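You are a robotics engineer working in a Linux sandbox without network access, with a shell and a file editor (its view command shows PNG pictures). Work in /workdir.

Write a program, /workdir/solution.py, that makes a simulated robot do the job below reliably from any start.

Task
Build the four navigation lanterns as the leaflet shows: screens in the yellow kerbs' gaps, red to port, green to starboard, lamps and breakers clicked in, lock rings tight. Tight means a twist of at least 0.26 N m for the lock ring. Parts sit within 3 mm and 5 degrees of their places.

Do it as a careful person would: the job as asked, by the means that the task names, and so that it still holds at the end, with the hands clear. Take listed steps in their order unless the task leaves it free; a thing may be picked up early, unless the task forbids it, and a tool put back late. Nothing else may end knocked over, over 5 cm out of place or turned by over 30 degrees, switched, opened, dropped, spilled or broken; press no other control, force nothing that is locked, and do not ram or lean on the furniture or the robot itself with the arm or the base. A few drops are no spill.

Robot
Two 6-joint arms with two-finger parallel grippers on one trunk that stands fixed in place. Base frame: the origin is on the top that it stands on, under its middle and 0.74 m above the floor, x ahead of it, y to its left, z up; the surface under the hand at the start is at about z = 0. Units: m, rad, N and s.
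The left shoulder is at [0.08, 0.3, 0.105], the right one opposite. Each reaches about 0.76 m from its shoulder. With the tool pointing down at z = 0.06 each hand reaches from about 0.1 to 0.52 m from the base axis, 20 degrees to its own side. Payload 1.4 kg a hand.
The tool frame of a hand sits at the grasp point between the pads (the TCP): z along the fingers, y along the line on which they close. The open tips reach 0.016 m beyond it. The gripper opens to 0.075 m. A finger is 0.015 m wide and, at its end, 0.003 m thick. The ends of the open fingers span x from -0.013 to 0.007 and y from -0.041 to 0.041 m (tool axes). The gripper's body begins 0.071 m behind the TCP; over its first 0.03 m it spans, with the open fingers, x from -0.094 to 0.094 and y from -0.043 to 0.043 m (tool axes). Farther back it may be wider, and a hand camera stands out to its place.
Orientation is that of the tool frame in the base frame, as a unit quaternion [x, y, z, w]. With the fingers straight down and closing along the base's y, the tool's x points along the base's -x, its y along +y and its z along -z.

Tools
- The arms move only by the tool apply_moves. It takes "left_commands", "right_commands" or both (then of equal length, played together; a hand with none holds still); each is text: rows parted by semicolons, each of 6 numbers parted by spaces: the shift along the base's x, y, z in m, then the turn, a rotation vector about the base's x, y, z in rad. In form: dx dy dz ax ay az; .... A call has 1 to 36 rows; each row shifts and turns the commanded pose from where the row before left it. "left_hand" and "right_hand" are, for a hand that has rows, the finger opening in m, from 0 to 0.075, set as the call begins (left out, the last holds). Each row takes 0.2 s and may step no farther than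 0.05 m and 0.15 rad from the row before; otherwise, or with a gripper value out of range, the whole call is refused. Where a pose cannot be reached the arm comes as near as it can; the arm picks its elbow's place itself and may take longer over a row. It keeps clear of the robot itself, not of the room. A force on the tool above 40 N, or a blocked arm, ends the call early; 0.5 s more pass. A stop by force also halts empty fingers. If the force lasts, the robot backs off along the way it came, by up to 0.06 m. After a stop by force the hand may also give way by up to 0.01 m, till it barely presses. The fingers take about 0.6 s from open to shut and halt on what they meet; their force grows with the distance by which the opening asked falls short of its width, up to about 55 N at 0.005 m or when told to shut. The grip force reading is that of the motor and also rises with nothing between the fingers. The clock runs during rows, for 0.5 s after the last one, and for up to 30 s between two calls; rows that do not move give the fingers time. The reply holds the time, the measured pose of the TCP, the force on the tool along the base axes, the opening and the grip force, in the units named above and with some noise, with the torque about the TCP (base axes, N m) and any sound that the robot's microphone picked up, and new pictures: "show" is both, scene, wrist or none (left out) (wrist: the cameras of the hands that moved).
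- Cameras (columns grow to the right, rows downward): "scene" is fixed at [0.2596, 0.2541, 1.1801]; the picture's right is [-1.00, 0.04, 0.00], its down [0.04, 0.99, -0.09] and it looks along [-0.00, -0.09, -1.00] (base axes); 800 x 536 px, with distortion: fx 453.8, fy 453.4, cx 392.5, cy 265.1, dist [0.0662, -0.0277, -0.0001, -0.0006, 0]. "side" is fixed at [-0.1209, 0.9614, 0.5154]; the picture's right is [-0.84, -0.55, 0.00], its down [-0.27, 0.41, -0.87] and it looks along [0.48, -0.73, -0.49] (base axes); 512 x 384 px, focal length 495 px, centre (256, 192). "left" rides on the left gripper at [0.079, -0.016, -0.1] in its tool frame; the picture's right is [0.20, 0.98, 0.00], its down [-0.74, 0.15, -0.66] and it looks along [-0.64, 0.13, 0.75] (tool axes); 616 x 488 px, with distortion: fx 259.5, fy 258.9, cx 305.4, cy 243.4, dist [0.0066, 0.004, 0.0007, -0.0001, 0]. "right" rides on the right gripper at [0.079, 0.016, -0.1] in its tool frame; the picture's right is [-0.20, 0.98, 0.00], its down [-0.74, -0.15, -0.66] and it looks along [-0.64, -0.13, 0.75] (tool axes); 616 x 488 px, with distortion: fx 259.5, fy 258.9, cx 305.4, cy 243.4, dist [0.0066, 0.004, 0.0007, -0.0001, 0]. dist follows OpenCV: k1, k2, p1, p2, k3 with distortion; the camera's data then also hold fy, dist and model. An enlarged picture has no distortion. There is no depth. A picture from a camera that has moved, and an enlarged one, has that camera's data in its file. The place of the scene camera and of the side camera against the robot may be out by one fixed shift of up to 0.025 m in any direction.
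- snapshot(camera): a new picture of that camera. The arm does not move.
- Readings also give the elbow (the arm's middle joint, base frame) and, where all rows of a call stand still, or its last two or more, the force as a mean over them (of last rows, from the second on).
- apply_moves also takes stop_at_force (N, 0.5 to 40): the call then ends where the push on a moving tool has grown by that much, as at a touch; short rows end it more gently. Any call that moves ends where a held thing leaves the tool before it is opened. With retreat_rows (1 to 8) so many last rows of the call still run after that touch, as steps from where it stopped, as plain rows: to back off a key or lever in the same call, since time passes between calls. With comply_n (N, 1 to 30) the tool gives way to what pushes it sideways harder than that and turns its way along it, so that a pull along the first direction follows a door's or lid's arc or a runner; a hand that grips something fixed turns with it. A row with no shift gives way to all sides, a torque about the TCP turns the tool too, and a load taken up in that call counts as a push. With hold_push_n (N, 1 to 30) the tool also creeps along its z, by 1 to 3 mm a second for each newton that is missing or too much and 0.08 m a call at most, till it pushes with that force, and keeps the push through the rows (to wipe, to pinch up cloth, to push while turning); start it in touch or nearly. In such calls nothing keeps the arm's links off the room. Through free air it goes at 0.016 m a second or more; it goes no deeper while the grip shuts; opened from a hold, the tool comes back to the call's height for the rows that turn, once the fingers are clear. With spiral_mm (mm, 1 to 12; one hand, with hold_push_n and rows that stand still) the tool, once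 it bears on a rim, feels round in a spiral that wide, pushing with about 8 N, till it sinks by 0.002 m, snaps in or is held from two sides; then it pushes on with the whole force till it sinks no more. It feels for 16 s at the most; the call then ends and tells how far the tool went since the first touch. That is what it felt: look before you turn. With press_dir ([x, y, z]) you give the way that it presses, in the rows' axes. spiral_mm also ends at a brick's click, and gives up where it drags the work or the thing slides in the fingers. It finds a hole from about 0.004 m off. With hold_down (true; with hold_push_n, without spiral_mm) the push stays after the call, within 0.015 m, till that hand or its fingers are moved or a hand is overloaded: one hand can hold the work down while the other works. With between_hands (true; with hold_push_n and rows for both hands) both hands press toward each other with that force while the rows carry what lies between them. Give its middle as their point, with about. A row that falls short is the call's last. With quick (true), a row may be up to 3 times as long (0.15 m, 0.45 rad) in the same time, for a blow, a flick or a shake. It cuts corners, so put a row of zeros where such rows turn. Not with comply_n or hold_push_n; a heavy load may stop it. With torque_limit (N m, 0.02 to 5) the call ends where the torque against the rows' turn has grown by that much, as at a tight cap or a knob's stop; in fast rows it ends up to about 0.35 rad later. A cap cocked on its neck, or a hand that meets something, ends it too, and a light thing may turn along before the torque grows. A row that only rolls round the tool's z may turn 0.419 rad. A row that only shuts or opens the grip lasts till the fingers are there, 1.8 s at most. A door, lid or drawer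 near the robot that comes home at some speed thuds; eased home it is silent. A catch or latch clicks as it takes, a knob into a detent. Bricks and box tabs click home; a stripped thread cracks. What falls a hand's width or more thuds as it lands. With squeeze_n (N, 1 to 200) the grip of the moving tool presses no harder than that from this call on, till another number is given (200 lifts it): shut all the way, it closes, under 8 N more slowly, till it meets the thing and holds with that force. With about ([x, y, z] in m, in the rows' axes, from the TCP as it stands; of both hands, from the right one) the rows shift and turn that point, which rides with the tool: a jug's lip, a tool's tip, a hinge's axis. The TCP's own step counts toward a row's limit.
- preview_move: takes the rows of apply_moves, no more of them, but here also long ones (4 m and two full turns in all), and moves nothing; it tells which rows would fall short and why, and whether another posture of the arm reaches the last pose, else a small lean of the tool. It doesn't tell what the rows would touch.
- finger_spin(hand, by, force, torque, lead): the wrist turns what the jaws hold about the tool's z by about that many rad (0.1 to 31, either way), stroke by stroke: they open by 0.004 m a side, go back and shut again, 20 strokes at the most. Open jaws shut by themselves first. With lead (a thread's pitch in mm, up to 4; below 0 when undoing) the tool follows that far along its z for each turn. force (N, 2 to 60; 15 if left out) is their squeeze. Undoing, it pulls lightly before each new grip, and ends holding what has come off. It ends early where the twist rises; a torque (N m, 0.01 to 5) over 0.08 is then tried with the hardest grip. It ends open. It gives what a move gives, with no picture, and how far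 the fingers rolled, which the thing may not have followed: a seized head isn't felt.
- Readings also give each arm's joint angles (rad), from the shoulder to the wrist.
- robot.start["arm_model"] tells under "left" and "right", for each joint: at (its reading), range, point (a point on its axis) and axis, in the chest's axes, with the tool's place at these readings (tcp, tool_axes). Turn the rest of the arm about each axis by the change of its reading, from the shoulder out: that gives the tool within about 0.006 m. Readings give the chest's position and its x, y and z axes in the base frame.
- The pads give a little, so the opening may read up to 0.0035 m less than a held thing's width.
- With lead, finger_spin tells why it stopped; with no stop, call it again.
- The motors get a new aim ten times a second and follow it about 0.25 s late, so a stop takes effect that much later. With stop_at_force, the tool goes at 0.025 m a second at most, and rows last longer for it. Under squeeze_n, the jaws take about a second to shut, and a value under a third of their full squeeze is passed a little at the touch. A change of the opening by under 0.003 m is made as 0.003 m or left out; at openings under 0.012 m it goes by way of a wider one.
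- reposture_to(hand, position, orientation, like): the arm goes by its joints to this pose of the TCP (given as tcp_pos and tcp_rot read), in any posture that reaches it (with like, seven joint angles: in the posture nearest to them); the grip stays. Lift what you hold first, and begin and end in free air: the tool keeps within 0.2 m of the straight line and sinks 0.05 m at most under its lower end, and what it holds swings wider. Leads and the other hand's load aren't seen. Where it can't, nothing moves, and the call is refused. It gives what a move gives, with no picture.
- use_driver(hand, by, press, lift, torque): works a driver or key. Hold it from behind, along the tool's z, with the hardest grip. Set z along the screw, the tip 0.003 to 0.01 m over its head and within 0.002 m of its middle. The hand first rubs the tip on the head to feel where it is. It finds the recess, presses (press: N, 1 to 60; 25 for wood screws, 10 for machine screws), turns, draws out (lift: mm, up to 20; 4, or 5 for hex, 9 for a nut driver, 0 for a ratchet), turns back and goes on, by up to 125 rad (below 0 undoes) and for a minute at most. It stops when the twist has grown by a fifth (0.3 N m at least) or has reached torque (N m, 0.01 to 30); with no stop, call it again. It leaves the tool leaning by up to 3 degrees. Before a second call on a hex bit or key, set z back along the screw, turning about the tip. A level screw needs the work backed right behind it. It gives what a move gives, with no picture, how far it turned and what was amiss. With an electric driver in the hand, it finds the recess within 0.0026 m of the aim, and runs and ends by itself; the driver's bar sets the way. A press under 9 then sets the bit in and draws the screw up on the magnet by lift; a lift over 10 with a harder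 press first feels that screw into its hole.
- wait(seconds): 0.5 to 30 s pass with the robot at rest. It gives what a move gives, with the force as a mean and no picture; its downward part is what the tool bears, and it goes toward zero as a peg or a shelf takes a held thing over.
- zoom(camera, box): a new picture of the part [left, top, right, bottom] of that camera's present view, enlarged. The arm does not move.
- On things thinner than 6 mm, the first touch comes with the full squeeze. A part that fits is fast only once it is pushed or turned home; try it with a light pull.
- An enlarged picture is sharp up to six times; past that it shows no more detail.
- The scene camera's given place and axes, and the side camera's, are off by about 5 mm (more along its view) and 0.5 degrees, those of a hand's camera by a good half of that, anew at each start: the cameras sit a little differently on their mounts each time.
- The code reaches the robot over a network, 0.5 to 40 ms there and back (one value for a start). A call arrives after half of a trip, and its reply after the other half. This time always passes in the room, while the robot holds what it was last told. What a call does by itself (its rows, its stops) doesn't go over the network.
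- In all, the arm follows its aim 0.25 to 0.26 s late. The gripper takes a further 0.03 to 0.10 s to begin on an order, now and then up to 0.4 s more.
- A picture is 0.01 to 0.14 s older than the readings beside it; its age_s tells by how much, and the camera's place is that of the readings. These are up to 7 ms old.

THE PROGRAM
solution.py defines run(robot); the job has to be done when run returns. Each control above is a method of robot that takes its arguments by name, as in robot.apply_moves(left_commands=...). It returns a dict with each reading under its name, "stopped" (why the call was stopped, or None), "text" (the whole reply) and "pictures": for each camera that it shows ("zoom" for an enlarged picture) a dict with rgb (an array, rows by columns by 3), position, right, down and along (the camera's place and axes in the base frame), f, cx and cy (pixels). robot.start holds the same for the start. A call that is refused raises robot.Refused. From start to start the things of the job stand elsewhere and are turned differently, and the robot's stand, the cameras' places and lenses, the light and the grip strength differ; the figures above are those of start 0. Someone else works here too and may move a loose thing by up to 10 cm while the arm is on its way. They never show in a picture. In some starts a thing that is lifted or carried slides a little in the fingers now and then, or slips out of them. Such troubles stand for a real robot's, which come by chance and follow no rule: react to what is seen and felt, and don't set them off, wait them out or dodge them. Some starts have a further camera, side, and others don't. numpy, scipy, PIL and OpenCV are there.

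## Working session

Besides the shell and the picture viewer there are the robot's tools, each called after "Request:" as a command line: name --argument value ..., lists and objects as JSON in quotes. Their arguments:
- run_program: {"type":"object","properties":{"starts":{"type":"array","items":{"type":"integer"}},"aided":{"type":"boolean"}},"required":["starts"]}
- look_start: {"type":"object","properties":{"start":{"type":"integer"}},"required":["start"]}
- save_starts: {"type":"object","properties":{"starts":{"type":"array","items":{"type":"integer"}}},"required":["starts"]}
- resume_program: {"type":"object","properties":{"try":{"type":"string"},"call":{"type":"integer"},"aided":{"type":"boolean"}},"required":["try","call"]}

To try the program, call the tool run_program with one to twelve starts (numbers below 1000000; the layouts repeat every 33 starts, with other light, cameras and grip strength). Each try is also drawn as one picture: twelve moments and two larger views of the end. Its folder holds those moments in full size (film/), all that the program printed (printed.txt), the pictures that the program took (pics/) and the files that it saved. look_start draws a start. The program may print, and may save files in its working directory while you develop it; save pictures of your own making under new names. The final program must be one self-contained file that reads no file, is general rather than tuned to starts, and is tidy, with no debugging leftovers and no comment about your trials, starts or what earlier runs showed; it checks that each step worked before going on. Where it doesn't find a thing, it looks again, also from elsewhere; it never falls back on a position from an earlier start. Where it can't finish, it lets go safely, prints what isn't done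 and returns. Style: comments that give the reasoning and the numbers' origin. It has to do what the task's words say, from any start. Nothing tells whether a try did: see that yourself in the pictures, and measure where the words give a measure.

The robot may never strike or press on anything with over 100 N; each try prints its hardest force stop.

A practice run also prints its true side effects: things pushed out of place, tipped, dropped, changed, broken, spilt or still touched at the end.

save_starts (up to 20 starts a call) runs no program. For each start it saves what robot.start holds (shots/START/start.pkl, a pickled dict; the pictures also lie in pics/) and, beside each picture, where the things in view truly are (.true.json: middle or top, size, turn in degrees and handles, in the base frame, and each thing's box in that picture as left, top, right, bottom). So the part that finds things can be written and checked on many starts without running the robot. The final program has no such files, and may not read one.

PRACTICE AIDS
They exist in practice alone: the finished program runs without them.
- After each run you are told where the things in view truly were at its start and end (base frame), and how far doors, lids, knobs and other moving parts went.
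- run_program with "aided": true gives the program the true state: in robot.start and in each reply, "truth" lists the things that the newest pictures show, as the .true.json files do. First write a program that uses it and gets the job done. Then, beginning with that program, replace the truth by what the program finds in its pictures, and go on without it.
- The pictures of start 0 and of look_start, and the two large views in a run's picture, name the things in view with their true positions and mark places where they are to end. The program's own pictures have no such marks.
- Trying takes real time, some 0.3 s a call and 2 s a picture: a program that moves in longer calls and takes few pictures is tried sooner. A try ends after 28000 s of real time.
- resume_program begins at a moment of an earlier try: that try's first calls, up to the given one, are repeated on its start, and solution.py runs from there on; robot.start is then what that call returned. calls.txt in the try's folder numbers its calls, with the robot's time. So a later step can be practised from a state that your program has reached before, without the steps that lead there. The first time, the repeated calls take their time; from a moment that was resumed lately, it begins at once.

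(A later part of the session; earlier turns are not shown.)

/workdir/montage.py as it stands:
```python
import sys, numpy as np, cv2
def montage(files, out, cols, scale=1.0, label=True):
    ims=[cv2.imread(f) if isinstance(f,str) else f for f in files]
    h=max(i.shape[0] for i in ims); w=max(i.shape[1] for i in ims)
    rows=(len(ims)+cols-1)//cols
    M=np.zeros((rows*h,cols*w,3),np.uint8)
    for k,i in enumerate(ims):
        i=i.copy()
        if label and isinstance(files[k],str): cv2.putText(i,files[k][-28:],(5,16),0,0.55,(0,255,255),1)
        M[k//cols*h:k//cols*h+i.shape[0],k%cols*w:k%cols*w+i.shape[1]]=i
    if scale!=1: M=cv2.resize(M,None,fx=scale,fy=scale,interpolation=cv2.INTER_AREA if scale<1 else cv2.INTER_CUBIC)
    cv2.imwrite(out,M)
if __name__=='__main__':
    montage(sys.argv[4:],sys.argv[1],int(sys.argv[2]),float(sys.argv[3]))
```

```bash
cd /workdir && cat src/e_plan.py src/f_bench.py
```

```text
# ------------------------------------------------------------------------------------------- ways to hold a part

class Kind:
    """A kind of part: its shape, the turns that leave it looking the same, how it can rest and how it is held.

    A pinch is a point (x, y in mm) of the cross-section, the heading of the tool's back (degrees) and a width (mm).
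    The tool may lean about the line on which the fingers close by any angle: over a standing part it leans little,
    over a lying one by about a right angle. Half of that serves both, and so stands a lying part up.
    """

    LEANS = np.array([0, 6, 14, 24, 35, 45, 52, 65, 78, 90, 105, 120, 135, 155, 180, -8, -20, -33, -40, -45, -50, -60,
                      -75, -90, -105, -120, -135, -155]) * DEG

    def __init__(self, name, shape, pinches, heights, symmetries, rests, squeeze):
        """`heights` (mm): where the pads go when the hand comes from the part's top, side and bottom."""
        self.name, self.shape, self.symmetries, self.rests, self.squeeze = name, shape, symmetries, rests, squeeze
        self.round = len(symmetries) > 2
        grips, self.widths, self.leans = [], [], []
        for (x, y, heading, width), lean in itertools.product(pinches, self.LEANS):
            height = np.interp(abs(lean) / DEG, [0, 45, 90, 135, 180], heights)
            grips.append(shift(x * MM, y * MM, height * MM) @ turn(2, heading * DEG) @ turn(1, -lean) @ DOWN
                         @ shift(*-PAD))
            self.widths.append(width * MM)
            self.leans.append(lean)
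        self.grips, self.widths, self.leans = np.array(grips), np.array(self.widths), np.array(self.leans)


def resting(shape, T):
    """A shape turned by T, with its middle over the origin and its lowest point on the bench."""
    x, y, _ = carry(T, shape.middle)
    return shift(-x, -y, -carry(T, shape.hull)[:, 2].min()) @ T


def screen_pinches(shape):
    """Across the outside, wherever the two touching lines fit on the pads together; and across the wall."""
    tube = shape.solids[0]
    pinches = []
    for heading in np.arange(0, 360, 12):
        along, across = turn(2, heading * DEG)[:2, :2].T
        touches = [np.clip(heading_of(sign * across), -tube.half, tube.half) for sign in (-1, 1)]
        first, second = (tube.outer / MM * np.array([np.cos(a), np.sin(a)]) for a in touches)
        if abs((second - first) @ along) < 5:
            pinches.append((*(first + second) / 2, heading, (second - first) @ across))
    return pinches


SPINS = turn(2, np.arange(0, 360, 15) * DEG)
ON_SIDE, ON_HEAD = turn(1, np.pi / 2), turn(1, np.pi)


def screen_kind(name, shape):
    return Kind(name, shape, screen_pinches(shape), (24, 24, 18, 12, 12),
                np.array([np.eye(4), shift(z=shape.height) @ turn(0, np.pi)]),
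                [resting(shape, T) for T in (np.eye(4), ON_SIDE, inv(ON_SIDE))], 15)


LAMPS = Kind('lamp', LAMP, [(0, 0, 0, 18)], (28, 33, 27, 22, 22), SPINS,
             [resting(LAMP, T) for T in (np.eye(4), ON_SIDE, ON_HEAD)], 30)
SCREENS = [screen_kind('wide screen', WIDE_SCREEN), screen_kind('narrow screen', NARROW_SCREEN),
           screen_kind('medium screen', MEDIUM_SCREEN)]
# A lens on its side rests on its flange and its top rim, 3.8 degrees from level.
LENSES = Kind('lens', LENS, [(0, 0, 0, 42)], (32, 35, 27, 18, 18), SPINS,
              [resting(LENS, T) for T in (np.eye(4), turn(1, 93.8 * DEG), ON_HEAD)], 20)
RINGS = Kind('lock ring', RING, [(0, 0, 0, 58)], (7, 8, 7, 6, 7), SPINS,
             [resting(RING, T) for T in (np.eye(4), ON_SIDE, ON_HEAD)], 25)
BREAKERS = Kind('breaker', BREAKER, [(0, 0, 0, 20), (0, 0, 90, 8)], (24, 26, 22, 18, 18), SPINS[::12],
                [resting(BREAKER, T) for T in (ON_SIDE, turn(0, np.pi / 2), ON_HEAD)], 40)


class Part:
    def __init__(self, kind, colour, pose):
        self.kind, self.shape, self.colour, self.pose = kind, kind.shape, colour, pose
        self.built = False

    def middle(self):
        return carry(self.pose, self.shape.middle)

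    def __str__(self):
        return f'{self.colour} {self.kind.name}'.strip()


class Hold:
    """A part in the fingers: its pose in the tool's frame, and the opening that the grip showed."""

    def __init__(self, part, pose, width):
        self.part, self.shape, self.pose, self.width = part, part.shape, pose, width


# ---------------------------------------------------------------------------------------------------- clearance

class Prism:
    """An obstacle: a box in its own frame, with its outline widened all round by a radius."""

    def __init__(self, pose, half_x, half_y, radius, bottom, top):
        self.pose, self.inverse = pose, inv(pose)
        self.half, self.radius = np.array([half_x, half_y, (top - bottom) / 2]), radius
        self.middle = np.array([0.0, 0.0, (top + bottom) / 2])

    def distance(self, P):
        beyond = np.abs(P @ self.inverse[:3, :3].T + (self.inverse[:3, 3] - self.middle)) - self.half
        aside = np.maximum(beyond[..., :2], 0)
        aside = np.hypot(aside[..., 0], aside[..., 1]) + np.minimum(beyond[..., :2].max(axis=-1), 0) - self.radius
        above = beyond[..., 2]
        return np.hypot(np.maximum(aside, 0), np.maximum(above, 0)) + np.minimum(np.maximum(aside, above), 0)


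def post(x, y, radius, top):
    return Prism(shift(x, y), 0, 0, radius, -0.05, top)


def prism_round(shape, pose):
    """The obstacle that a part makes."""
    half = np.ptp(shape.hull, axis=0) / 2
    radius = 0 if shape is BREAKER else half[:2].min()
    return Prism(pose @ shift(*shape.middle[:2]), half[0] - radius, half[1] - radius, radius, 0, shape.height)


def clearance(centres, radii, obstacles):
    """The least gap between some obstacles and each set of balls; beyond 3 cm it isn't worked out."""
    gap = np.full(len(centres), 0.03)
    if len(centres):
        anchor = centres[0]
        spread = np.linalg.norm(centres - anchor, axis=-1).max(axis=0) + radii
        for obstacle in obstacles:
            near = obstacle.distance(anchor) < spread + 0.03
            if near.any():
                gap = np.minimum(gap, (obstacle.distance(centres[:, near]) - radii[near]).min(axis=1))
    return gap


def body_balls(arm, q, tools, openings):
    """Centres and radii of balls that outline an arm in some postures."""
    hand = HAND_BALLS[arm.side]
    centres = carry(tools, hand[:, :3]) + (tools[:, None, :3, 1] * hand[:, 4:] * np.reshape(openings, (-1, 1, 1)))
    joints = carry(arm.stand(), link_points(q))
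    links = [joints[:, k] + share * (joints[:, k + 1] - joints[:, k]) for k in (0, 1) for share in (0.25, 0.5, 0.75, 1)]
    return np.concatenate([centres, np.stack(links, axis=1)], axis=1), np.r_[hand[:, 3], [0.045] * len(links)]


# ------------------------------------------------------------------------------------------------------ planning

class Place:
    """A pose for a part, the height to which it is lifted straight from there, and how the arms can hold it so."""

    def __init__(self, pose, rise, penalty=0.0, station=None):
        self.pose, self.rise, self.penalty, self.station = pose, rise, penalty, station
        self.costs = self.tools = None  # for each arm and grip: the cost, and the best of the alike tool poses

    def rate(self, kind, arms, obstacles):
        tools = (self.pose @ kind.symmetries)[None] @ kind.grips[:, None]
        openings = np.broadcast_to(free_opening(kind.widths)[:, None], tools.shape[:2])
        lean = np.pi - lean_of(tools)
        self.costs, self.tools = [], []
        for arm in arms:
            cost = np.full(tools.shape[:2], np.inf)
            fit = (lean < (58 if self.station is None else 40) * DEG) & (np.abs(tools[..., 2, 1]) < np.sin(16 * DEG))
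            q = arm.joints_for(tools[fit])
            slack = np.minimum(slack_of(q), slack_of(arm.joints_for(raised(tools[fit], self.rise))))
            reached = slack > 1.5 * DEG
            fit[fit] = reached
            centres, radii = body_balls(arm, q[reached], tools[fit], openings[fit])
            above = centres[..., 2] - radii
            tips, rest = above[:, :16].min(axis=1), above[:, 16:].min(axis=1)
            gap = np.minimum(clearance(centres, radii, obstacles), np.minimum(rest, 3 * tips))
            # Each term is about 1 where it begins to matter: a 45 degree lean, a 5 mm gap, 3 degrees from a limit.
            cost[fit] = np.where(gap > 2.5 * MM, (1 if self.station is None else 4) * (lean[fit] / (45 * DEG)) ** 2
                                 + (5 * MM / np.maximum(gap, MM)) ** 2 + (3 * DEG / slack[reached]) ** 2
                                 + 8 * np.abs(tools[fit][:, 2, 1]) + 0.1 * q[reached, 5] ** 2, np.inf)
            self.costs.append(cost.min(axis=1))
            self.tools.append(tools[np.arange(len(tools)), cost.argmin(axis=1)])
        self.costs = np.array(self.costs)
        return self


def free_opening(width):
    """The opening at which the fingers pass a part with room to spare."""
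    return np.minimum(width + 14 * MM, FULLY_OPEN)


class Transfer:
    """The best way to take a part from one place to another in one grip."""

    EFFORT, PER_METRE = 6.0, 4.0  # of one more grip and of carrying, in the units of a grip's cost

    def __init__(self, start, end):
        costs = start.costs + end.costs
        self.arm, self.grip = np.unravel_index(costs.argmin(), costs.shape)
        self.start, self.end = start, end
        self.cost = (costs.min() + end.penalty + self.EFFORT
                     + self.PER_METRE * np.linalg.norm(end.pose[:3, 3] - start.pose[:3, 3]))


def cheapest_route(start, goals, relays):
    """The transfers that bring a part to one of the goals, by way of up to three relay places."""
    best = {place: [Transfer(start, place)] for place in goals + relays}
    total = lambda route: sum(transfer.cost for transfer in route)
    for _ in range(3):
        reached = [place for place in relays if np.isfinite(total(best[place]))]
        if reached:
            so_far = np.array([total(best[place]) + place.costs.ravel() for place in reached])
            spots = np.array([place.pose[:3, 3] for place in reached])
            for place in goals + relays:
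                carrying = Transfer.PER_METRE * np.linalg.norm(spots - place.pose[:3, 3], axis=1)
                via = reached[((so_far + place.costs.ravel()).min(axis=1) + carrying).argmin()]
                best[place] = min(best[place], best[via] + [Transfer(via, place)], key=total)
    route = min((best[place] for place in goals), key=total)
    return route, total(route)


def lifted_joints(q, height, most_out=1.0):
    """A posture with the wrist raised and perhaps drawn in; the hand swings outward where the wrist demands it."""
    wrist = link_points(q)[3]
    for swing, inward in itertools.product(np.arange(0, 1.6, 0.05), np.arange(0, 0.12, 0.02)):
        out = np.clip(np.hypot(wrist[0], wrist[1]) - inward, min(0.2, np.hypot(wrist[0], wrist[1])), most_out)
        lifted = np.r_[q[0], arm_plane_joints(out, wrist[2] + height, pitch_of(q) - swing), q[4:]]
        if slack_of(lifted) > min(slack_of(q), 2 * DEG) - 1e-6:
            return lifted
    return q


def path_gap(arm, postures, obstacles):
    """The least gap along a path, less what its ends already lack; 12 mm or more counts as free."""
    q = np.concatenate([np.linspace(a, b, 2 + int(joint_distance(a, b) / 0.04))
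                        for a, b in zip(postures, postures[1:])])
    tools = arm.tool_at(q)
    centres, radii = body_balls(arm, q, tools, arm.held.width if arm.held else arm.opening)
    if arm.held:
        load = carry(tools @ arm.held.pose, arm.held.shape.hull[::2])
        centres, radii = np.concatenate([centres, load], axis=1), np.r_[radii, np.zeros(load.shape[1])]
    gap = np.minimum(np.concatenate([clearance(chunk, radii, obstacles) for chunk in np.array_split(centres, 6)]),
                     (centres[..., 2] - radii).min(axis=1))
    way = np.r_[0, np.linalg.norm(np.diff(centres, axis=0), axis=-1).max(axis=1).cumsum()]
    allowed = np.minimum(gap[0] - MM + 0.1 * way, gap[-1] - MM + 0.1 * (way[-1] - way))
    return (gap + np.maximum(12 * MM - allowed, 0)).min()


def free_path(arm, goal, obstacles):
    """Postures that lead to `goal` clear of everything: the lowest path that does, so that a slip falls least."""
    start = arm.joints()
    paths = [[start, goal]]
    for most_out, height in itertools.product((1.0, 0.28, 0.18), (0.02, 0.04, 0.07, 0.11, 0.16)):
        up, down = lifted_joints(start, height), lifted_joints(goal, height)
        inner = [lifted_joints(q, height, most_out) for q in (start, goal)] if most_out < 1 else []
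        paths.append([start, up, *inner, down, goal])
    gaps = []
    for path in paths:
        gaps.append(path_gap(arm, path, obstacles))
        if gaps[-1] >= 12 * MM:
            break
    if max(gaps) < 5 * MM:
        raise Trouble(f'the {arm.side} arm has no free way there')
    return paths[int(np.argmax(gaps))][1:]

# ---------------------------------------------------------------------------------------------------- the bench

BAR = Bar()


class Bench:
    """What is known of the bench: the bar's pose, the parts, and everything else that is in the way."""

    def __init__(self):
        self.bar = None
        self.parts, self.fixtures = [], []

    def on_bar(self, station, x=0.0, z=0.0):
        return self.bar @ shift(x, STATION_Y[station], z)

    def obstacles(self, without=None):
        x0, x1, _, y1 = BOARD
        found = [Prism(self.bar @ shift((x0 + x1) / 2), (x1 - x0) / 2, y1, 0, -0.05, BOARD_TOP)]
        for station in range(4):
            found += [Prism(self.on_bar(station), 0, 0, radius * MM, 0, top)
                      for radius, top in ((30, FOOT_TOP), (24.5, NECK_TOP), (17, COLLAR_TOP))]
            found.append(Prism(self.on_bar(station, HOLDER_X), 9 * MM, 15 * MM, 0, 0, HOLDER_TOP))
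        return found + self.fixtures + [prism_round(part.shape, part.pose) for part in self.parts
                                        if part is not without and part.pose is not None]

    def free_spots(self, part):
        """Spots on the bench where a part may be set down for a new grip, the roomiest and handiest first."""
        x, y = np.meshgrid(np.arange(-0.27, 0.24, 0.015), np.arange(-0.75, 0.75, 0.015))
        spots = carry(self.bar, np.c_[x.ravel(), y.ravel(), np.full(x.size, 5 * MM)])
        ranges = np.array([np.linalg.norm(spots - foot, axis=1) for foot in FOOT.values()])
        room = np.min([obstacle.distance(spots) for obstacle in self.obstacles(part)], axis=0) - part.shape.radius
        # The arms are most nimble about 0.28 m from their feet; a spot that both reach is worth more.
        merit = (np.minimum(room, 0.06) - 0.15 * np.abs(ranges - 0.28).min(axis=0)
                 + 0.02 * np.clip((0.52 - ranges.max(axis=0)) / 0.1, 0, 1))
        merit[(room < 15 * MM) | (spots[:, 0] < 0.05) | (ranges.min(axis=0) > 0.5)] = -np.inf
        chosen = []
        while len(chosen) < 24 and np.isfinite(merit.max()):
            chosen.append(spots[merit.argmax()])
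            merit[np.linalg.norm(spots - chosen[-1], axis=1) < 0.06] = -np.inf
        return [shift(x, y) for x, y, _ in chosen]

    def cover_built(self, view):
        for part in self.parts:
            if part.built:
                view.cover(carry(part.pose, part.shape.hull))

    def sight_bar(self, arm, doubt=3 * MM, learn=False):
        """Takes a picture and corrects the arm's pose by the bar in it. `doubt`: how far off the arm may be."""
        view = arm.look()
        arm.cover_hand(view)
        self.cover_built(view)
        start = self.bar
        if doubt > 4 * MM:
            nearest = min((self.on_bar(k)[:3, 3] for k in range(4)), key=lambda p: np.linalg.norm(p - view.tool[:3, 3]))
            start = slid(view, start, best_shift(view, BAR, start, doubt)[1], nearest)
        reaches = [reach for reach in np.array([8, 5, 3, 2, 1, 1]) * MM if reach <= doubt]
        fit = fit_pose([view], BAR, start, view.tool, [doubt / 2] * 3 + [doubt / 0.4] * 3, reaches, expected=self.bar)
        view.fit = fit
        if fit.support < 0.55 or fit.count < 80:
            raise Trouble(f'the {arm.side} hand does not make out the bar')
        (arm.learn if learn else arm.take_sighting)(view, self.bar @ inv(fit.pose) @ view.pose)
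        return view

    def viewpoints(self, arm):
        """Postures from which the hand sees the bar well from a safe height, the most different ones first."""
        q = np.random.default_rng(0).uniform([-1.6, -0.9, 0.6, -0.3, -0.7, -1.6], [1.6, 1.1, 2.5, 1.45, 0.7, 1.6],
                                             (20000, 6))
        tools = arm.tool_at(q)
        lanterns = np.array([self.on_bar(k, HOLDER_X / 2, FOOT_TOP)[:3, 3] for k in range(4)])
        seen = carry(inv(tools @ arm.camera_in_tool()), lanterns)
        well = ((np.abs(seen[..., :2]) < seen[..., 2:] * [0.8, 0.55]).all(axis=-1)
                & (np.linalg.norm(seen, axis=-1) < 0.4)).sum(axis=1)
        range_ = np.linalg.norm(seen, axis=-1).min(axis=1)
        fit = ((well >= 2) & (tools[:, 2, 3] > 0.11) & (tools[:, 2, 3] < 0.2) & (lean_of(tools) > 130 * DEG)
               & (slack_of(q) > 5 * DEG))
        centres, radii = body_balls(arm, q[fit], tools[fit], FULLY_OPEN)
        fit[fit] = clearance(centres, radii + 0.02, self.obstacles()) > 0.025
        fit &= range_ < np.percentile(range_[fit], 20) + 0.06
        q, chosen = q[fit], [np.argmin(range_[fit] - 0.03 * well[fit])]
        for _ in range(13):
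            chosen.append(np.linalg.norm(q[:, None] - q[chosen], axis=-1).min(axis=1).argmax())
        return q[chosen]

    def calibrate(self, arm):
        """Fits the arm's model to eight views of the bar."""
        views = []
        for q in self.viewpoints(arm):
            try:
                arm.swing(free_path(arm, q, self.obstacles()), pause=1, opening=FULLY_OPEN)
                if not views and not arm.find_fingertips([arm.look(OpenFingertips().points)]):
                    continue
                views.append(self.sight_bar(arm, 30 * MM if len(views) < 2 else 10 * MM, learn=True))
            except Trouble:
                continue
            if len(views) == 8:
                break
        if len(views) < 4:
            raise Trouble(f'the {arm.side} arm could not be calibrated on the bar')
```

```bash
cd /workdir && cat src/h_job.py x0.py x1.py dev.py build.py common.py t8.py; tail -60 runs/011_start0/printed.txt | cut -c1-260
```

```text
# ------------------------------------------------------------------------------------------------------ handling

LOOK_RISE = 0.035  # from this far over its grip, the hand's camera sees a part clear of the fingers


def fit_resting(views, shape, expected, doubt, turns=(0,), hidden=None, height_doubt=1.5 * MM):
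    """Finds a resting part within `doubt` of where it is expected, trying some turns about the vertical."""
    middle = shift(*carry(expected, shape.middle))
    tries = [middle @ turn(2, angle) @ inv(middle) @ expected for angle in turns]
    found = [(*best_shift(views[0], shape, T, doubt, hidden), T) for T in tries]
    _, pixels, T = max(found, key=lambda one: one[0])
    T = slid(views[0], T, pixels, middle[:3, 3])
    return fit_pose(views, shape, T, shift(*carry(T, shape.middle)),
                    [5 * MM, 5 * MM, height_doubt, 0.3 * DEG, 0.3 * DEG, 10 * DEG], np.array([2.5, 1.5, 1, 0.6, 0.5]) * MM,
                    hidden)


def nearest_alike(kind, pose, like):
    """Of the poses in which a part looks as it does at `pose`, the one turned least from `like`."""
    if kind.round:
        return pose @ turn(2, heading_of(pose[:3, :3].T @ like[:3, 0]))
    return max(pose @ kind.symmetries, key=lambda T: np.trace(T[:3, :3].T @ like[:3, :3]))


class Hands:
    """Picks parts up and puts them down."""

    def __init__(self, rig, bench):
        self.rig, self.bench = rig, bench
        self.arms = [Arm(rig, side) for side in FOOT]

    def travel(self, arm, T, **options):
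        arm.rest = np.zeros(6)
        q = arm.joints_for(T)
        if not slack_of(q) > -1 * DEG:
            raise Trouble(f'the {arm.side} arm does not reach that far')
        arm.swing(free_path(arm, q, self.bench.obstacles(arm.held and arm.held.part)), **options)

    def park(self, arm):
        """Folds an arm away to its own side, out of the other's way and of the scene camera's view."""
        q = np.array([1.75 if arm.side == 'left' else -1.75, -0.7, 2.3, 0.9, 0, 0])
        if joint_distance(arm.joints(), q) > 0.1:
            arm.swing(free_path(arm, q, self.bench.obstacles()))

    def route(self, part, goals):
        """The transfers that bring a part to one of some places, setting it down on the way where it has to be."""
        kind, obstacles = part.kind, self.bench.obstacles(part)
        start, *goals = (place.rate(kind, self.arms, obstacles) for place in [Place(part.pose, LOOK_RISE)] + goals)
        route, cost = cheapest_route(start, goals, [])
        upright = part.pose[2, 2] > 0.9
        rests = [rest for rest in kind.rests if (rest[2, 2] > 0.9 or not upright) and rest[2, 2] > -0.9]
        relays, spots = [], self.bench.free_spots(part)
        for batch in (spots[:8], spots[8:]):
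            if cost < 2 * Transfer.EFFORT * len(route) or not np.isfinite(start.costs.min()):
                break
            for spot, rest in itertools.product(batch, rests):
                spins = SPINS[:1] if kind.round and rest[2, 2] > 0.9 else SPINS[::2]
                relays += [Place(spot @ spin @ rest, LOOK_RISE).rate(kind, self.arms, obstacles) for spin in spins]
            route, cost = cheapest_route(start, goals, relays)
        if not np.isfinite(cost):
            raise Trouble(f'no arm can bring the {part} to its place')
        return route

    def locate(self, arm, part, doubt=10 * MM):
        """Corrects a resting part's pose by a close picture."""
        view = arm.look(part.middle() + (carry(part.pose, part.shape.hull) - part.middle()) * 1.3)
        arm.cover_hand(view)
        range_of = lambda other: np.linalg.norm(other.middle() - view.pose[:3, 3])
        for other in self.bench.parts:
            if other is not part and other.pose is not None and 0.04 < range_of(other) < range_of(part) - 0.015:
                view.cover(carry(other.pose, other.shape.hull))
        spins = (0,) if part.kind.round and abs(part.pose[2, 2]) > 0.9 else np.array([0, -12, 12]) * DEG
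        fit = fit_resting([view], part.shape, part.pose, doubt, spins)
        if DEBUG: show('locate', view, part.shape, fit, part.pose)
        if fit.support < 0.45 or fit.count < 25:
            raise Trouble(f'the {part} is not where it was')
        part.pose = nearest_alike(part.kind, fit.pose, part.pose)

    def pick(self, part, transfer):
        arm, kind = self.arms[transfer.arm], part.kind
        planned = transfer.start.tools[transfer.arm][transfer.grip]
        grip, width = inv(part.pose) @ planned, kind.widths[transfer.grip]
        self.park(self.arms[1 - transfer.arm])
        self.travel(arm, raised(planned, transfer.start.rise), opening=FULLY_OPEN, pause=1)
        self.locate(arm, part)
        T = part.pose @ grip
        arm.follow(line_between(arm.tool(), raised(T, transfer.start.rise), 0.02), opening=free_opening(width), pause=1)
        arm.follow(line_between(raised(T, transfer.start.rise), raised(T, 3 * MM), 0.012) + [raised(T, MM), T])
        if DEBUG: print('   at grip', s6(step_between(arm.tool(), T)))
        found = arm.set_fingers(0, kind.squeeze)
        if DEBUG: print('   gripped', found, width, arm.read('finger_force'), s6(step_between(arm.tool(), T)))
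        if not width - 5 * MM < found < width + 3 * MM:
            arm.set_fingers(free_opening(width))
            arm.follow(line_between(T, raised(T, transfer.start.rise), 0.012))
            raise Trouble(f'the fingers missed the {part}')
        pose = inv(arm.tool()) @ part.pose
        pose[1, 3] = inv(grip)[1, 3]  # the fingers centre what they take
        arm.held, part.pose = Hold(part, pose, found), None
        arm.follow(line_between(T, raised(T, transfer.start.rise), 0.012))

    def measure_hold(self, arm):
        """Corrects the held part's pose in the fingers by a close picture."""
        hold = arm.held
        if arm.read('gripper_width') < hold.width - 4 * MM:
            raise Trouble(f'the {hold.part} slipped out of the fingers')
        view = arm.look(carry(arm.tool() @ hold.pose, hold.shape.middle + (hold.shape.hull - hold.shape.middle) * 1.2))
        to_tool = inv(view.tool)
        hidden = lambda P: in_fingers(carry(to_tool, P), view.opening, 0.7 * MM)
        expected = view.tool @ hold.pose
        fit = fit_pose([view], hold.shape, expected, view.tool @ shift(*PAD),
                       [2 * MM, 0.5 * MM, 2 * MM, 1 * DEG, 5 * DEG, 3 * DEG], np.array([3, 2, 1, 0.6, 0.5]) * MM, hidden)
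        if DEBUG: show('hold', view, hold.shape, fit, expected, hidden)
        hold.pose = to_tool @ fit.pose

    def tool_for(self, arm, pose):
        """The tool's pose, close to its present turn, that puts the held part at `pose`."""
        return nearest_alike(arm.held.part.kind, pose, arm.tool() @ arm.held.pose) @ inv(arm.held.pose)

    def release(self, arm, pose, rise):
        hold, T = arm.held, arm.tool()
        arm.follow([T])
        arm.set_fingers(free_opening(hold.width))
        arm.held, hold.part.pose = None, pose
        arm.follow(line_between(T, raised(T, rise), 0.012))

    def line_up(self, arm, transfer):
        """Brings the held part straight over its place; gives the tool's pose at that place."""
        end = transfer.end
        self.travel(arm, raised(end.tools[transfer.arm][transfer.grip], end.rise), pause=1)
        self.measure_hold(arm)
        T = self.tool_for(arm, end.pose)
        if end.station is not None:
            arm.settle(raised(T, end.rise), 1 * MM, tries=1)
            view = self.bench.sight_bar(arm)
            if DEBUG: print('   sight', s6(arm.rest), round(view.fit.support, 2), view.fit.count)
            arm.settle(raised(T, end.rise), 0.4 * MM)
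        return T
import pickle
np.set_printoptions(precision=2,suppress=True,linewidth=190)
def s6(s): return np.r_[s[:3]/MM,s[3:]/DEG]
def bench0():
    b=Bench();b.bar=shift(.3344,.0484,0)
    def add(k,c,xy,yaw=0,rest=0,z=0): b.parts.append(Part(k,c,shift(*xy,z)@turn(2,yaw*DEG)@(k.rests[rest] if rest is not None else np.eye(4))))
    add(LAMPS,'',(.34,.369),151,1);add(LAMPS,'',(.424,.316),90,1);add(LAMPS,'',(.517,.427),60,1);add(LAMPS,'',(.13,-.015),0,1)
    add(SCREENS[0],'',(.436,.162),-22);add(SCREENS[0],'',(.536,.557),-36);add(SCREENS[1],'',(.336,.421),101);add(SCREENS[2],'',(.452,.262),-5)
    add(LENSES,'red',(.078,-.13));add(LENSES,'clear',(.168,-.327));add(LENSES,'clear',(.426,-.107));add(LENSES,'green',(.535,-.146))
    for xy in((.148,.157),(.224,.564),(.395,.541),(.505,-.245)): add(RINGS,'',xy)
    for k,c in enumerate(('red','purple','purple','orange')): add(BREAKERS,c,(.317-.013*k,-.268-.043*k),163,None,.005)
    b.fixtures=[post(0,0,.055,.08),post(0,0,.025,1),Prism(shift(.65,.12),.11,.23,0,0,.3),Prism(shift(.8,0),.08,1,0,0,1),Prism(shift(.245,.385),.022,.09,0,0,.02),Prism(shift(.298,-.333)@turn(2,163*DEG),.02,.095,0,0,.015)]
    b.fixtures+=[Prism(shift(.06,y),.04,.1,0,0,.02) for y in(.3,-.3)]+[post(.06,y,.05,.15) for y in (.3,-.3)][:0]
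    return b
DEBUG=True
SHOWN=[0]
def show(tag,view,shape,fit,expected,hidden=None):
    im=(255*(view.rgb[:,:,::-1]/255.)**.7).astype(np.uint8)
    for p in outline_in(view,shape,fit.pose,hidden)[1]: cv2.circle(im,tuple(np.round(p).astype(int)),1,(0,255,0),-1)
    SHOWN[0]+=1;cv2.imwrite(f'fit{SHOWN[0]:03d}_{tag}.jpg',im)
    m=shift(*shape.middle);print('  ',SHOWN[0],tag,round(fit.support,2),fit.count,s6(step_between(expected@m,fit.pose@m)))
def truth(rig,name,near):
    r=rig.call('snapshot',camera='scene')
    T=r.get('truth') or []
    T=T.get('things',T) if isinstance(T,dict) else T
    for t in T:
        if name in t['name'] and np.linalg.norm(np.array(t['centre'][:2])-near[:2])<.04: print('   TRUTH',{k:v for k,v in t.items() if k not in('box','size')})
def extra(text): return [l for l in text.split('\n') if not l.startswith(('left_','right_','chest','clock','left joints','right joints'))]
def jac(q):
    return np.array([step_between(forward(q),forward(q+1e-5*e))/1e-5 for e in np.eye(6)]).T
def run(robot):
    rig=Rig(robot);b=bench0();H=Hands(rig,b);a,r=H.arms
    H.park(r);b.calibrate(a);LOG=[]
    def st(arm,T,tag,t='',q=False):
        if not q: print('  ',tag,s6(step_between(arm.tool(),T)),arm.read('ft_force'),arm.read('moment'),arm.read('gripper_width'),extra(t))
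        LOG.append((inverse(arm.aim)-arm.joints(),-jac(arm.joints()).T@np.r_[arm.read('ft_force'),arm.read('moment')]))
    def safe(arm,*a,**k):
        try: return arm.send(*a,**k)
        except Stopped as s: return rig.readings['text']
    for yaw,tilt in((-.5,.5),(-1.9,.4),(.3,.7)):
        P=b.on_bar(0,-.078,.018)@shift(y=-.02)@turn(2,yaw)@turn(1,-tilt)@DOWN@shift(-.002,0,-.016)
        H.travel(a,raised(P,.02),opening=.004)
        for dz in(.005,-.004,-.008,-.012,-.016,-.02): t=safe(a,[a.aim_for(raised(P,dz))],pause=2);st(a,P,'k',t,True)
        a.follow([raised(P,.02)])
    A=np.array(LOG);K=(A[:,1]**2).sum(0)/(A[:,0]*A[:,1]).sum(0);print('K',K,np.abs(A[:,1]).max(0),(A[:,0]-A[:,1]/K).std(0)/DEG)
    print(np.c_[A[:,0,1:5]/DEG,A[:,1,1:5]]);K=np.array([80,80,80,40,40,15.])
    def press(arm,T,F,F0=0):
        q=arm.joints_for(T);d=jac(q).T@[0,0,-1,0,0,0]/K
        return safe(arm,[forward(q+arm.lead+d*f) for f in np.linspace(F0,F,4)[1:]])
    def move(part,end):
        while True:
            R=H.route(part,[end]);tr=R[0]
            print(part,[(t.arm,round(part.kind.leans[t.grip]/DEG),round(t.cost,1),t.end.pose[:2,3]) for t in R])
            arm=H.arms[tr.arm];H.pick(part,tr);T=H.line_up(arm,tr)
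            if tr.end is end: return arm,T
            arm.follow(line_between(raised(T,LOOK_RISE),raised(T,.004),.008)+[raised(T,.002),T,raised(T,-.001)]);st(arm,T,'down')
            pose=T@arm.held.pose;H.release(arm,pose,LOOK_RISE);truth(rig,part.kind.name,pose[:3,3])
    def bring(part,seat,rise,stn,to=.02):
        arm,T=move(part,Place(seat,rise,station=stn))
        arm.follow(line_between(raised(T,rise),raised(T,to),.006));return arm,T
    def click(arm,part,seat,T):
        H.release(arm,seat,.022);truth(rig,part.kind.name,seat[:3,3])
        P=T.copy();P[:3,3]=0;low=carry(P,[[.007,0,.016],[-.003,0,.016]]);tip=low[low[:,2].argmin()] if np.ptp(low[:,2])>.001 else low.mean(0)
        P[:3,3]=carry(seat,[0,0,part.shape.height])-tip
        arm.set_fingers(.004,200);arm.settle(raised(P,.008),.001);arm.follow([raised(P,.005),raised(P,.002),P]);st(arm,P,'touch')
        for F in range(4,38,3):
            t=press(arm,P,F,max(F-3,0));st(arm,P,F,t)
            if extra(t):break
        t=press(arm,P,3,F);st(arm,P,'eased',t);arm.follow([raised(P,.03)]);part.built=True;truth(rig,part.kind.name,seat[:3,3])
    lamp=b.parts[0]
    seat=b.on_bar(0,z=.027);arm,T=bring(lamp,seat,.022,0,-.001);st(arm,T,'lamp in');click(arm,lamp,seat,T)
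    H.park(a);b.calibrate(r)
    p=b.parts[16];seat=b.on_bar(1,HOLDER_X,z=.022);arm,T=bring(p,seat,.018,1,-.001);st(arm,T,'br in');click(arm,p,seat,T)
    p=b.parts[10];seat=b.on_bar(2,z=NECK_TOP);arm,T=bring(p,seat,.042,2,-.002);st(arm,T,'lens');H.release(arm,seat,.045);p.built=True
    p=b.parts[12];seat=b.on_bar(2,z=.033);arm,T=bring(p,seat,.06,2,-.003);st(arm,T,'ring')
    yaw0=heading_of(seat[:3,3]-FOOT[arm.side]);G=p.kind.grips[0]
    at=lambda ang,dz=0:raised(seat,dz)@turn(2,yaw0+ang*DEG)@G
    arm.set_fingers(.07);arm.held=None
    now=wrap(heading_of(-T[:3,0])-yaw0)/DEG;z=0
    for stroke in range(9):
        arm.follow([at(x,z+.001) for x in np.linspace(now,60,18)],pause=1);arm.follow([at(60,z)]);arm.set_fingers(0,30)
        for x in range(60,-60,-30):
            t=safe(arm,[arm.aim_for(at(y,z-.003)) for y in np.linspace(x,x-30,5)[1:]]);now=x-30;st(arm,at(now,0),f's{stroke} {now}',t)
            if abs(arm.read('moment')[2])>.25:break
        if abs(arm.read('moment')[2])>.25:
            for k in range(25):
                now-=3;t=safe(arm,[arm.aim_for(at(now,z-.001))]);st(arm,at(now,0),f'tight {now}',t)
                if extra(t) or abs(arm.read('moment')[2])>2.5:break
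            break
        z=-step_between(arm.tool(),at(now,0))[2]
        arm.follow([at(now,z)]);arm.set_fingers(.07);truth(rig,'ring',seat[:3,3])
    arm.follow([arm.tool()]);arm.set_fingers(.07);truth(rig,'ring',seat[:3,3])
    arm.follow(line_between(arm.tool(),raised(arm.tool(),.06),.01))
import pickle,glob,json,sys,os
exec(''.join(open(f).read() for f in sorted(glob.glob('/workdir/src/[a-y]_*.py'))))
np.set_printoptions(precision=2,suppress=True,linewidth=190)
from montage import montage
def draw(view,shape,T,hidden=None,im=None,col=(0,255,0),k=2):
    if im is None: im=cv2.resize((255*(view.rgb[:,:,::-1]/255.)**.7).astype(np.uint8),None,fx=k,fy=k,interpolation=cv2.INTER_CUBIC)
    for a in outline_in(view,shape,T,hidden)[1]: cv2.circle(im,tuple(np.round((a+.5)*k-.5).astype(int)),1,col,-1)
    return im
def show6(T): 
    s=six_of(T);return np.r_[s[:3]*1000,s[3:]/DEG]
import glob,sys
src=''.join(open(f).read() for f in sorted(glob.glob('/workdir/src/[a-y]_*.py')))
for f in sys.argv[1:]: src+='\n\n'+open(f).read()
open('/workdir/solution.py','w').write(src)
compile(src,'solution.py','exec')
import numpy as np, cv2, pickle, json, glob
def load_start(s): return pickle.load(open(f'/workdir/shots/{s}/start.pkl','rb'))
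def load_true(s,cam='scene'): return json.load(open(f'/workdir/shots/{s}/pics/000_{cam}.true.json'))['things']
def load_pic(path):
    d=json.load(open(path.replace('.png','.json')))
    for k in ('position','right','down','along'): d[k]=np.array(d[k],float)
    d['rgb']=cv2.imread(path)[:,:,::-1].copy()
    return d
def project(p,P):
    P=np.asarray(P,float); sh=P.shape[:-1]
    d=P.reshape(-1,3)-p['position']
    z=d@p['along']; x=d@p['right']/z; y=d@p['down']/z
    if p.get('dist') is not None:
        k1,k2,p1,p2,k3=p['dist']; r2=x*x+y*y
        g=1+k1*r2+k2*r2*r2+k3*r2**3
        x,y=x*g+2*p1*x*y+p2*(r2+2*x*x), y*g+p1*(r2+2*y*y)+2*p2*x*y
    return np.stack([p['f']*x+p['cx'],p.get('fy',p['f'])*y+p['cy']],-1).reshape(sh+(2,))
def topview(p,x0,x1,y0,y1,res,z=0.0):
    xs=np.arange(x1,x0,-res); ys=np.arange(y1,y0,-res)
    X,Y=np.meshgrid(xs,ys,indexing='ij')
    uv=project(p,np.stack([X,Y,np.full_like(X,z)],-1)).astype(np.float32)
    return cv2.remap(p['rgb'],uv[...,0],uv[...,1],cv2.INTER_CUBIC)
from scipy.spatial.transform import Rotation as Rot
from scipy.optimize import least_squares
def moved(p,x):
    R=Rot.from_rotvec(x[3:6]).as_matrix();q=dict(p)
    q['position']=p['position']+x[:3]
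    for k in('right','down','along'):q[k]=R@p[k]
    return q
def hull_pts(t):
    c=np.array(t['centre']);a=np.linspace(0,2*np.pi,48)
    if 'lens' in t['name']: return np.vstack([c+np.c_[r*np.cos(a),r*np.sin(a),0*a+z] for r,z in((.024,-.025),(.021,.025))])
    if 'ring' in t['name']: return np.vstack([c+np.c_[r*np.cos(a),r*np.sin(a),0*a+z] for r,z in((.029,-.007),(.029,.007))])
def true_scene(s):
    p=load_start(s)['pictures']['scene'];T=[t for t in load_true(s) if 'box' in t]
    def res(x):
        q=moved(p,x);o=[]
        for t in T:
            b=t['box'];u=np.array([(b[0]+b[2])/2,(b[1]+b[3])/2]);h=hull_pts(t)
            if h is None: v=project(q,t['centre'])
            else: w=project(q,h);v=(w.min(0)+w.max(0))/2
            o+=list((u-v)*(1 if h is not None else .5))
        return np.r_[o,x[:3]/.03,x[3:]/.02]
    r=least_squares(res,np.zeros(6),loss='soft_l1',f_scale=.4,x_scale=.01);return r.x,np.median(np.abs(r.fun))
from dev import *
exec(open('x0.py').read())
class R: start=pickle.load(open('shots/0/start.pkl','rb'))
import time
rig=Rig(R);b=bench0();H=Hands(rig,b)
for p,seat,rise in [(b.parts[k],b.on_bar(k,z=.027),.022) for k in range(4)]+[(b.parts[4+k],b.on_bar(s,z=NECK_TOP)@turn(2,a*DEG),.038) for k,(s,a) in enumerate(((0,-124),(3,124),(1,180),(2,0)))]:
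    t=time.time()
    try: Rr=H.route(p,[Place(seat,rise,station=0)]);print(p,[(int(t.arm),round(p.kind.leans[t.grip]/DEG),float(round(t.cost,1)),t.end.pose[:2,3]) for t in Rr],round(time.time()-t,2))
    except Trouble as e: print(e)
      settle [-0.39 -1.21  2.05 -0.23 -0.05  0.15] [-0.2  -0.07  0.2  -0.2  -0.2  -0.2 ]
   sight [ 0.4   1.11  0.2   0.15 -0.01  0.14] 0.85 619
      settle [ 0.29 -0.25  0.07  0.2  -0.08  0.23] [-0.27 -0.09 -0.13  0.   -0.31 -0.  ]
   ring [ 0.1   0.39 -0.72  0.25  0.28  0.36] [3.8, -3.0, 2.1] [0.1, 0.05, 0.03] 0.0573 ['']
   s0 30 [ 1.87 -0.3  -1.67  0.27  0.05 -0.16] [2.6, -1.5, 1.7] [0.06, -0.05, 0.08] 0.057 []
   s0 0 [ 1.5  -1.27 -1.43  0.08  0.   -0.32] [-4.5, 4.8, 0.3] [0.05, -0.04, 0.11] 0.057 []
   s0 -30 [ 0.67 -1.53 -1.71  0.07  0.12 -0.4 ] [5.3, -6.0, 3.5] [0.16, 0.15, 0.09] 0.057 []
   s0 -60 [-0.26 -1.7  -1.14  0.08  0.07 -0.56] [-0.4, 1.0, 2.3] [-0.03, 0.01, 0.09] 0.057 []
   TRUTH {'name': 'lock ring', 'centre': [0.334, 0.005, 0.039], 'yaw': -69.0, 'tilt': 0, 'foot_top_z': [0.032, 0.046]}
   s1 30 [ 3.28 -1.08  0.46 -0.25 -0.33 -0.17] [-4.2, 4.4, -0.2] [0.15, 0.13, 0.06] 0.057 []
   s1 0 [ 2.7  -2.63  0.66 -0.67 -0.29 -0.12] [-5.9, 6.4, -0.1] [-0.02, -0.14, 0.04] 0.057 []
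   s1 -30 [ 0.73 -3.48  0.53 -0.56  0.05 -0.4 ] [-3.5, 2.2, -0.6] [0.19, -0.48, 0.11] 0.057 []
   s1 -60 [-1.02 -3.37  0.54 -0.69  0.34 -0.55] [-1.2, 1.4, 0.7] [0.1, -0.08, 0.13] 0.057 []
   TRUTH {'name': 'lock ring', 'centre': [0.334, 0.005, 0.039], 'yaw': 172.0, 'tilt': 0, 'foot_top_z': [0.032, 0.046]}
   s2 30 [ 3.36 -2.3   1.41 -0.42 -0.77 -0.41] [-5.0, 6.1, -0.5] [0.21, -0.25, 0.11] 0.057 []
   s2 0 [ 3.1  -3.3   1.09 -0.76 -0.5  -0.38] [3.9, -4.4, 2.1] [0.2, -0.4, 0.09] 0.057 []
   s2 -30 [ 0.52 -4.75  1.03 -0.97  0.08 -0.56] [4.2, -6.8, 1.2] [0.22, 0.01, 0.11] 0.057 []
   s2 -60 [-0.98 -3.98  1.49 -1.14  0.57 -0.44] [6.2, -7.1, 2.3] [0.26, 0.19, 0.12] 0.057 []
   TRUTH {'name': 'lock ring', 'centre': [0.334, 0.005, 0.038], 'yaw': 52.0, 'tilt': 0, 'foot_top_z': [0.031, 0.045]}
   s3 30 [ 3.06 -2.17  3.23 -0.24 -0.34 -0.17] [-4.3, 3.1, -0.1] [0.27, -0.09, 0.08] 0.057 []
   s3 0 [ 2.96 -3.25  3.35 -0.67 -0.29 -0.12] [-2.5, 3.6, 0.5] [0.04, -0.11, 0.08] 0.057 []
   s3 -30 [ 1.14 -4.17  3.49 -1.03 -0.16 -0.57] [-4.9, 5.4, -0.4] [0.06, -0.59, 0.14] 0.057 []
   s3 -60 [-1.14 -4.07  3.49 -0.7   0.18 -0.55] [-4.0, 5.0, 0.4] [-0.06, -0.35, 0.14] 0.057 []
   TRUTH {'name': 'lock ring', 'centre': [0.334, 0.005, 0.037], 'yaw': -67.0, 'tilt': 0, 'foot_top_z': [0.03, 0.044]}
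   s4 30 [ 3.5  -1.57  4.8  -0.28 -0.55 -0.41] [1.4, -2.1, 1.2] [0.4, -0.06, 0.14] 0.057 []
   s4 0 [ 2.35 -3.23  4.82 -0.71 -0.4  -0.38] [5.2, -6.4, 2.5] [0.29, -0.16, 0.13] 0.057 []
   s4 -30 [ 1.21 -3.71  5.16 -0.89  0.02 -0.49] [3.6, -3.3, 1.6] [-0.15, -0.13, 0.11] 0.057 []
   s4 -60 [-0.8  -3.61  4.91 -0.78  0.27 -0.39] [3.5, -3.4, 2.4] [0.12, 0.11, 0.1] 0.057 []
   TRUTH {'name': 'lock ring', 'centre': [0.334, 0.005, 0.037], 'yaw': 174.0, 'tilt': 0, 'foot_top_z': [0.03, 0.044]}
   s5 30 [ 3.49 -1.53  5.98 -0.23 -0.22 -0.17] [-2.5, 2.9, -0.6] [0.23, -0.13, 0.06] 0.057 []
   s5 0 [ 2.84 -2.6   6.04 -0.38 -0.16 -0.48] [-3.4, 3.2, 0.5] [0.14, -0.22, 0.1] 0.057 []
   s5 -30 [ 0.99 -3.23  6.26 -0.8  -0.05 -0.56] [0.1, -0.8, 0.7] [0.02, -0.13, 0.08] 0.057 []
   s5 -60 [-0.81 -3.14  5.61 -0.5   0.47 -0.29] [4.9, -7.1, 3.2] [0.31, 0.39, 0.13] 0.057 []
   TRUTH {'name': 'lock ring', 'centre': [0.334, 0.005, 0.036], 'yaw': 54.0, 'tilt': 0, 'foot_top_z': [0.029, 0.043]}
   s6 30 [ 0.13  0.15  5.54  0.4  -0.13 -4.21] [5.4, -3.8, 1.5] [-0.01, 0.18, 0.5] 0.057 []
   tight 27 [ 0.54 -0.34  5.4   0.16 -0.48 -5.15] [-0.9, 0.0, 0.9] [-0.04, -0.01, 0.88] 0.057 []
   tight 24 [ 0.07  0.21  5.31  0.2  -0.42 -6.18] [6.0, -4.3, 1.4] [-0.17, 0.22, 0.97] 0.057 []
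   tight 21 [-0.1   0.15  5.54  0.28 -0.26 -6.73] [-0.2, -2.2, 0.6] [0.21, 0.11, 0.95] 0.057 []
   tight 18 [ 1.17 -0.28  5.74  0.36 -0.71 -6.26] [0.8, 0.0, -0.3] [0.09, 0.03, 0.83] 0.0573 []
   tight 15 [ 2.1  -1.06  5.97 -0.01 -0.71 -4.3 ] [-6.4, 6.5, 0.0] [0.04, -0.09, 0.64] 0.0573 []
   tight 12 [ 1.4  -0.58  5.77  0.06 -0.34 -3.26] [-2.0, 2.3, 0.4] [0.26, -0.03, 0.44] 0.057 []
   tight 9 [ 0.43 -0.11  5.84  0.26 -0.2  -4.7 ] [2.4, -2.8, 0.2] [-0.1, 0.1, 0.74] 0.057 []
   tight 6 [ 0.03  0.25  5.98  0.32 -0.14 -5.77] [0.7, -0.7, 0.7] [0.19, 0.03, 0.84] 0.057 []
   tight 3 [-0.37  0.5   5.85  0.45 -0.   -6.23] [-2.4, 0.3, 0.0] [0.24, -0.02, 0.91] 0.057 []
   tight 0 [-0.15  0.45  6.03  0.16 -0.09 -4.8 ] [0.8, -0.6, 1.7] [0.17, -0.08, 0.63] 0.057 []
   tight -3 [ 0.49 -0.19  6.05  0.12 -0.14 -3.74] [-1.5, 1.6, -0.7] [-0.14, 0.07, 0.63] 0.057 []
   tight -6 [ 0.31  0.01  6.21  0.4  -0.18 -5.46] [-2.3, 2.6, 0.6] [0.12, -0.22, 0.81] 0.057 []
   tight -9 [-0.73  1.33  5.68  0.44  0.25 -5.41] [2.0, -2.3, 1.2] [0.07, 0.02, 0.77] 0.057 []
   tight -12 [-0.97  2.01  5.94  0.7   0.06 -5.6 ] [-1.0, -0.6, 0.8] [0.2, -0.25, 0.85] 0.057 []
   tight -15 [-2.02  4.28  5.78  1.37  0.49 -3.86] [2.6, -3.5, 1.3] [0.15, 0.03, 0.53] 0.057 []
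   tight -18 [-2.39  5.43  5.61  1.36  0.69 -3.57] [-0.6, -0.1, 0.6] [-0.04, 0.04, 0.58] 0.0566 []
   tight -21 [-2.63  6.71  5.65  1.73  0.66 -4.15] [2.3, -2.0, 1.9] [0.06, -0.25, 0.63] 0.0566 []
   tight -24 [-2.91  8.33  5.22  2.09  0.86 -2.12] [3.6, -6.6, 0.8] [0.01, -0.05, 0.35] 0.0554 []
   tight -27 [-2.46  9.11  5.52  2.5   1.05 -3.04] [-2.4, 1.9, -0.1] [0.01, -0.13, 0.54] 0.055 []
   tight -30 [-3.71 10.78  5.17  2.92  1.05 -1.06] [4.4, -8.5, 2.3] [0.1, -0.01, 0.24] 0.0534 []
   tight -33 [-2.65 12.85  5.43  3.09  0.8   0.43] [1.4, -2.6, 3.4] [-0.02, 0.03, -0.12] 0.0518 []
   tight -36 [-2.03 14.36  5.06  3.25  0.56  0.74] [5.9, -10.3, 2.4] [0.11, 0.11, 0.06] 0.0502 []
   tight -39 [-1.59 14.99  5.5   3.44  0.6  -0.3 ] [-4.8, 3.6, -0.1] [-0.04, -0.25, 0.04] 0.0496 []
   tight -42 [ 1.75 31.81  5.43  7.19  0.14  1.53] [-4.3, 6.6, -1.7] [-0.09, -0.03, -0.07] 0.0 ['stopped in row 1 (left hand): the held thing left the tool; the commanded pose is now the measured one']
   TRUTH {'name': 'lock ring', 'centre': [0.334, 0.005, 0.036], 'yaw': 33.0, 'tilt': 0, 'foot_top_z': [0.029, 0.043]}
```

View /workdir/shots/0/pics/000_scene.png

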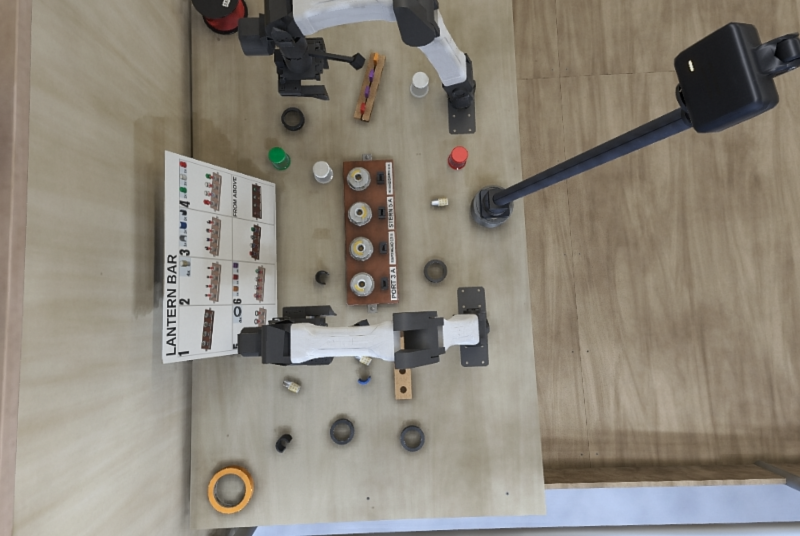

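```bash
cd /workdir && ls runs/ runs/00[12]* | head -80; cat shots/0/pics/000_scene.true.json | head -60; python3 montage.py /tmp/m1.png 3 0.8 shots/{1,2,3,5,8,14}/pics/000_scene.png
```

```text
runs/:
003_start0
004_start0
005_start0
006_start0
007_start0
008_start0
009_start0
010_start0
011_start0
{"time_s": 0.0, "things": [{"name": "wide light screen", "centre": [0.436, 0.162, 0.018], "size": [0.026, 0.034, 0.036], "yaw": -22.0, "tilt": 0, "foot_top_z": [0.0, 0.036], "box": [315, 271, 330, 285]}, {"name": "red lantern lens", "centre": [0.078, -0.13, 0.025], "size": [0.048, 0.048, 0.05], "yaw": -29.0, "tilt": 0, "foot_top_z": [0.0, 0.05], "box": [447, 146, 468, 170]}, {"name": "narrow light screen", "centre": [0.336, 0.421, 0.018], "size": [0.012, 0.031, 0.036], "yaw": 101.0, "tilt": 0, "foot_top_z": [0.0, 0.036], "box": [357, 376, 371, 385]}, {"name": "clear lantern lens", "centre": [0.168, -0.327, 0.025], "size": [0.048, 0.048, 0.05], "yaw": -142.0, "tilt": 0, "foot_top_z": [0.0, 0.05], "box": [410, 72, 429, 98]}, {"name": "medium light screen", "centre": [0.452, 0.262, 0.018], "size": [0.023, 0.034, 0.036], "yaw": -5.0, "tilt": 0, "foot_top_z": [0.0, 0.036]}, {"name": "clear lantern lens", "centre": [0.426, -0.107, 0.025], "size": [0.048, 0.048, 0.05], "yaw": 179.0, "tilt": 0, "foot_top_z": [0.0, 0.05], "box": [313, 161, 333, 184]}, {"name": "wide light screen", "centre": [0.536, 0.557, 0.018], "size": [0.026, 0.034, 0.036], "yaw": -36.0, "tilt": 0, "foot_top_z": [0.0, 0.036], "box": [275, 434, 292, 453]}, {"name": "green lantern lens", "centre": [0.535, -0.146, 0.025], "size": [0.048, 0.048, 0.05], "yaw": -108.0, "tilt": 0, "foot_top_z": [0.0, 0.05], "box": [268, 147, 291, 170]}, {"name": "lantern lamp", "centre": [0.424, 0.316, 0.009], "size": [0.018, 0.018, 0.042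], "yaw": -1.0, "tilt": 90, "foot_top_z": [0.0, 0.018]}, {"name": "lock ring", "centre": [0.148, 0.157, 0.007], "size": [0.058, 0.058, 0.014], "yaw": -25.0, "tilt": 0, "foot_top_z": [0.0, 0.014], "box": [423, 260, 447, 283]}, {"name": "three amp blade breaker", "centre": [0.291, -0.354, 0.022], "size": [0.02, 0.008, 0.034], "yaw": -107.0, "tilt": 0, "foot_top_z": [0.005, 0.039], "box": [369, 70, 374, 82]}, {"name": "lantern lamp", "centre": [0.517, 0.427, 0.009], "size": [0.018, 0.018, 0.042], "yaw": -28.0, "tilt": 90, "foot_top_z": [0.0, 0.018], "box": [282, 379, 301, 393]}, {"name": "lock ring", "centre": [0.224, 0.564, 0.007], "size": [0.058, 0.058, 0.014], "yaw": 78.0, "tilt": 0, "foot_top_z": [0.0, 0.014], "box": [400, 425, 425, 452]}, {"name": "ten amp blade breaker", "centre": [0.317, -0.268, 0.022], "size": [0.02, 0.008, 0.034], "yaw": -107.0, "tilt": 0, "foot_top_z": [0.005, 0.039], "box": [360, 102, 365, 114]}, {"name": "lantern lamp", "centre": [0.34, 0.369, 0.009], "size": [0.018, 0.018, 0.042], "yaw": -29.0, "tilt": 90, "foot_top_z": [0.0, 0.018], "box": [353, 356, 372, 365]}, {"name": "lock ring", "centre": [0.395, 0.541, 0.007], "size": [0.058, 0.058, 0.014], "yaw": 125.0, "tilt": 0, "foot_top_z": [0.0, 0.014], "box": [330, 418, 354, 445]}]}ls: cannot access 'runs/00[12]*': No such file or directory
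```

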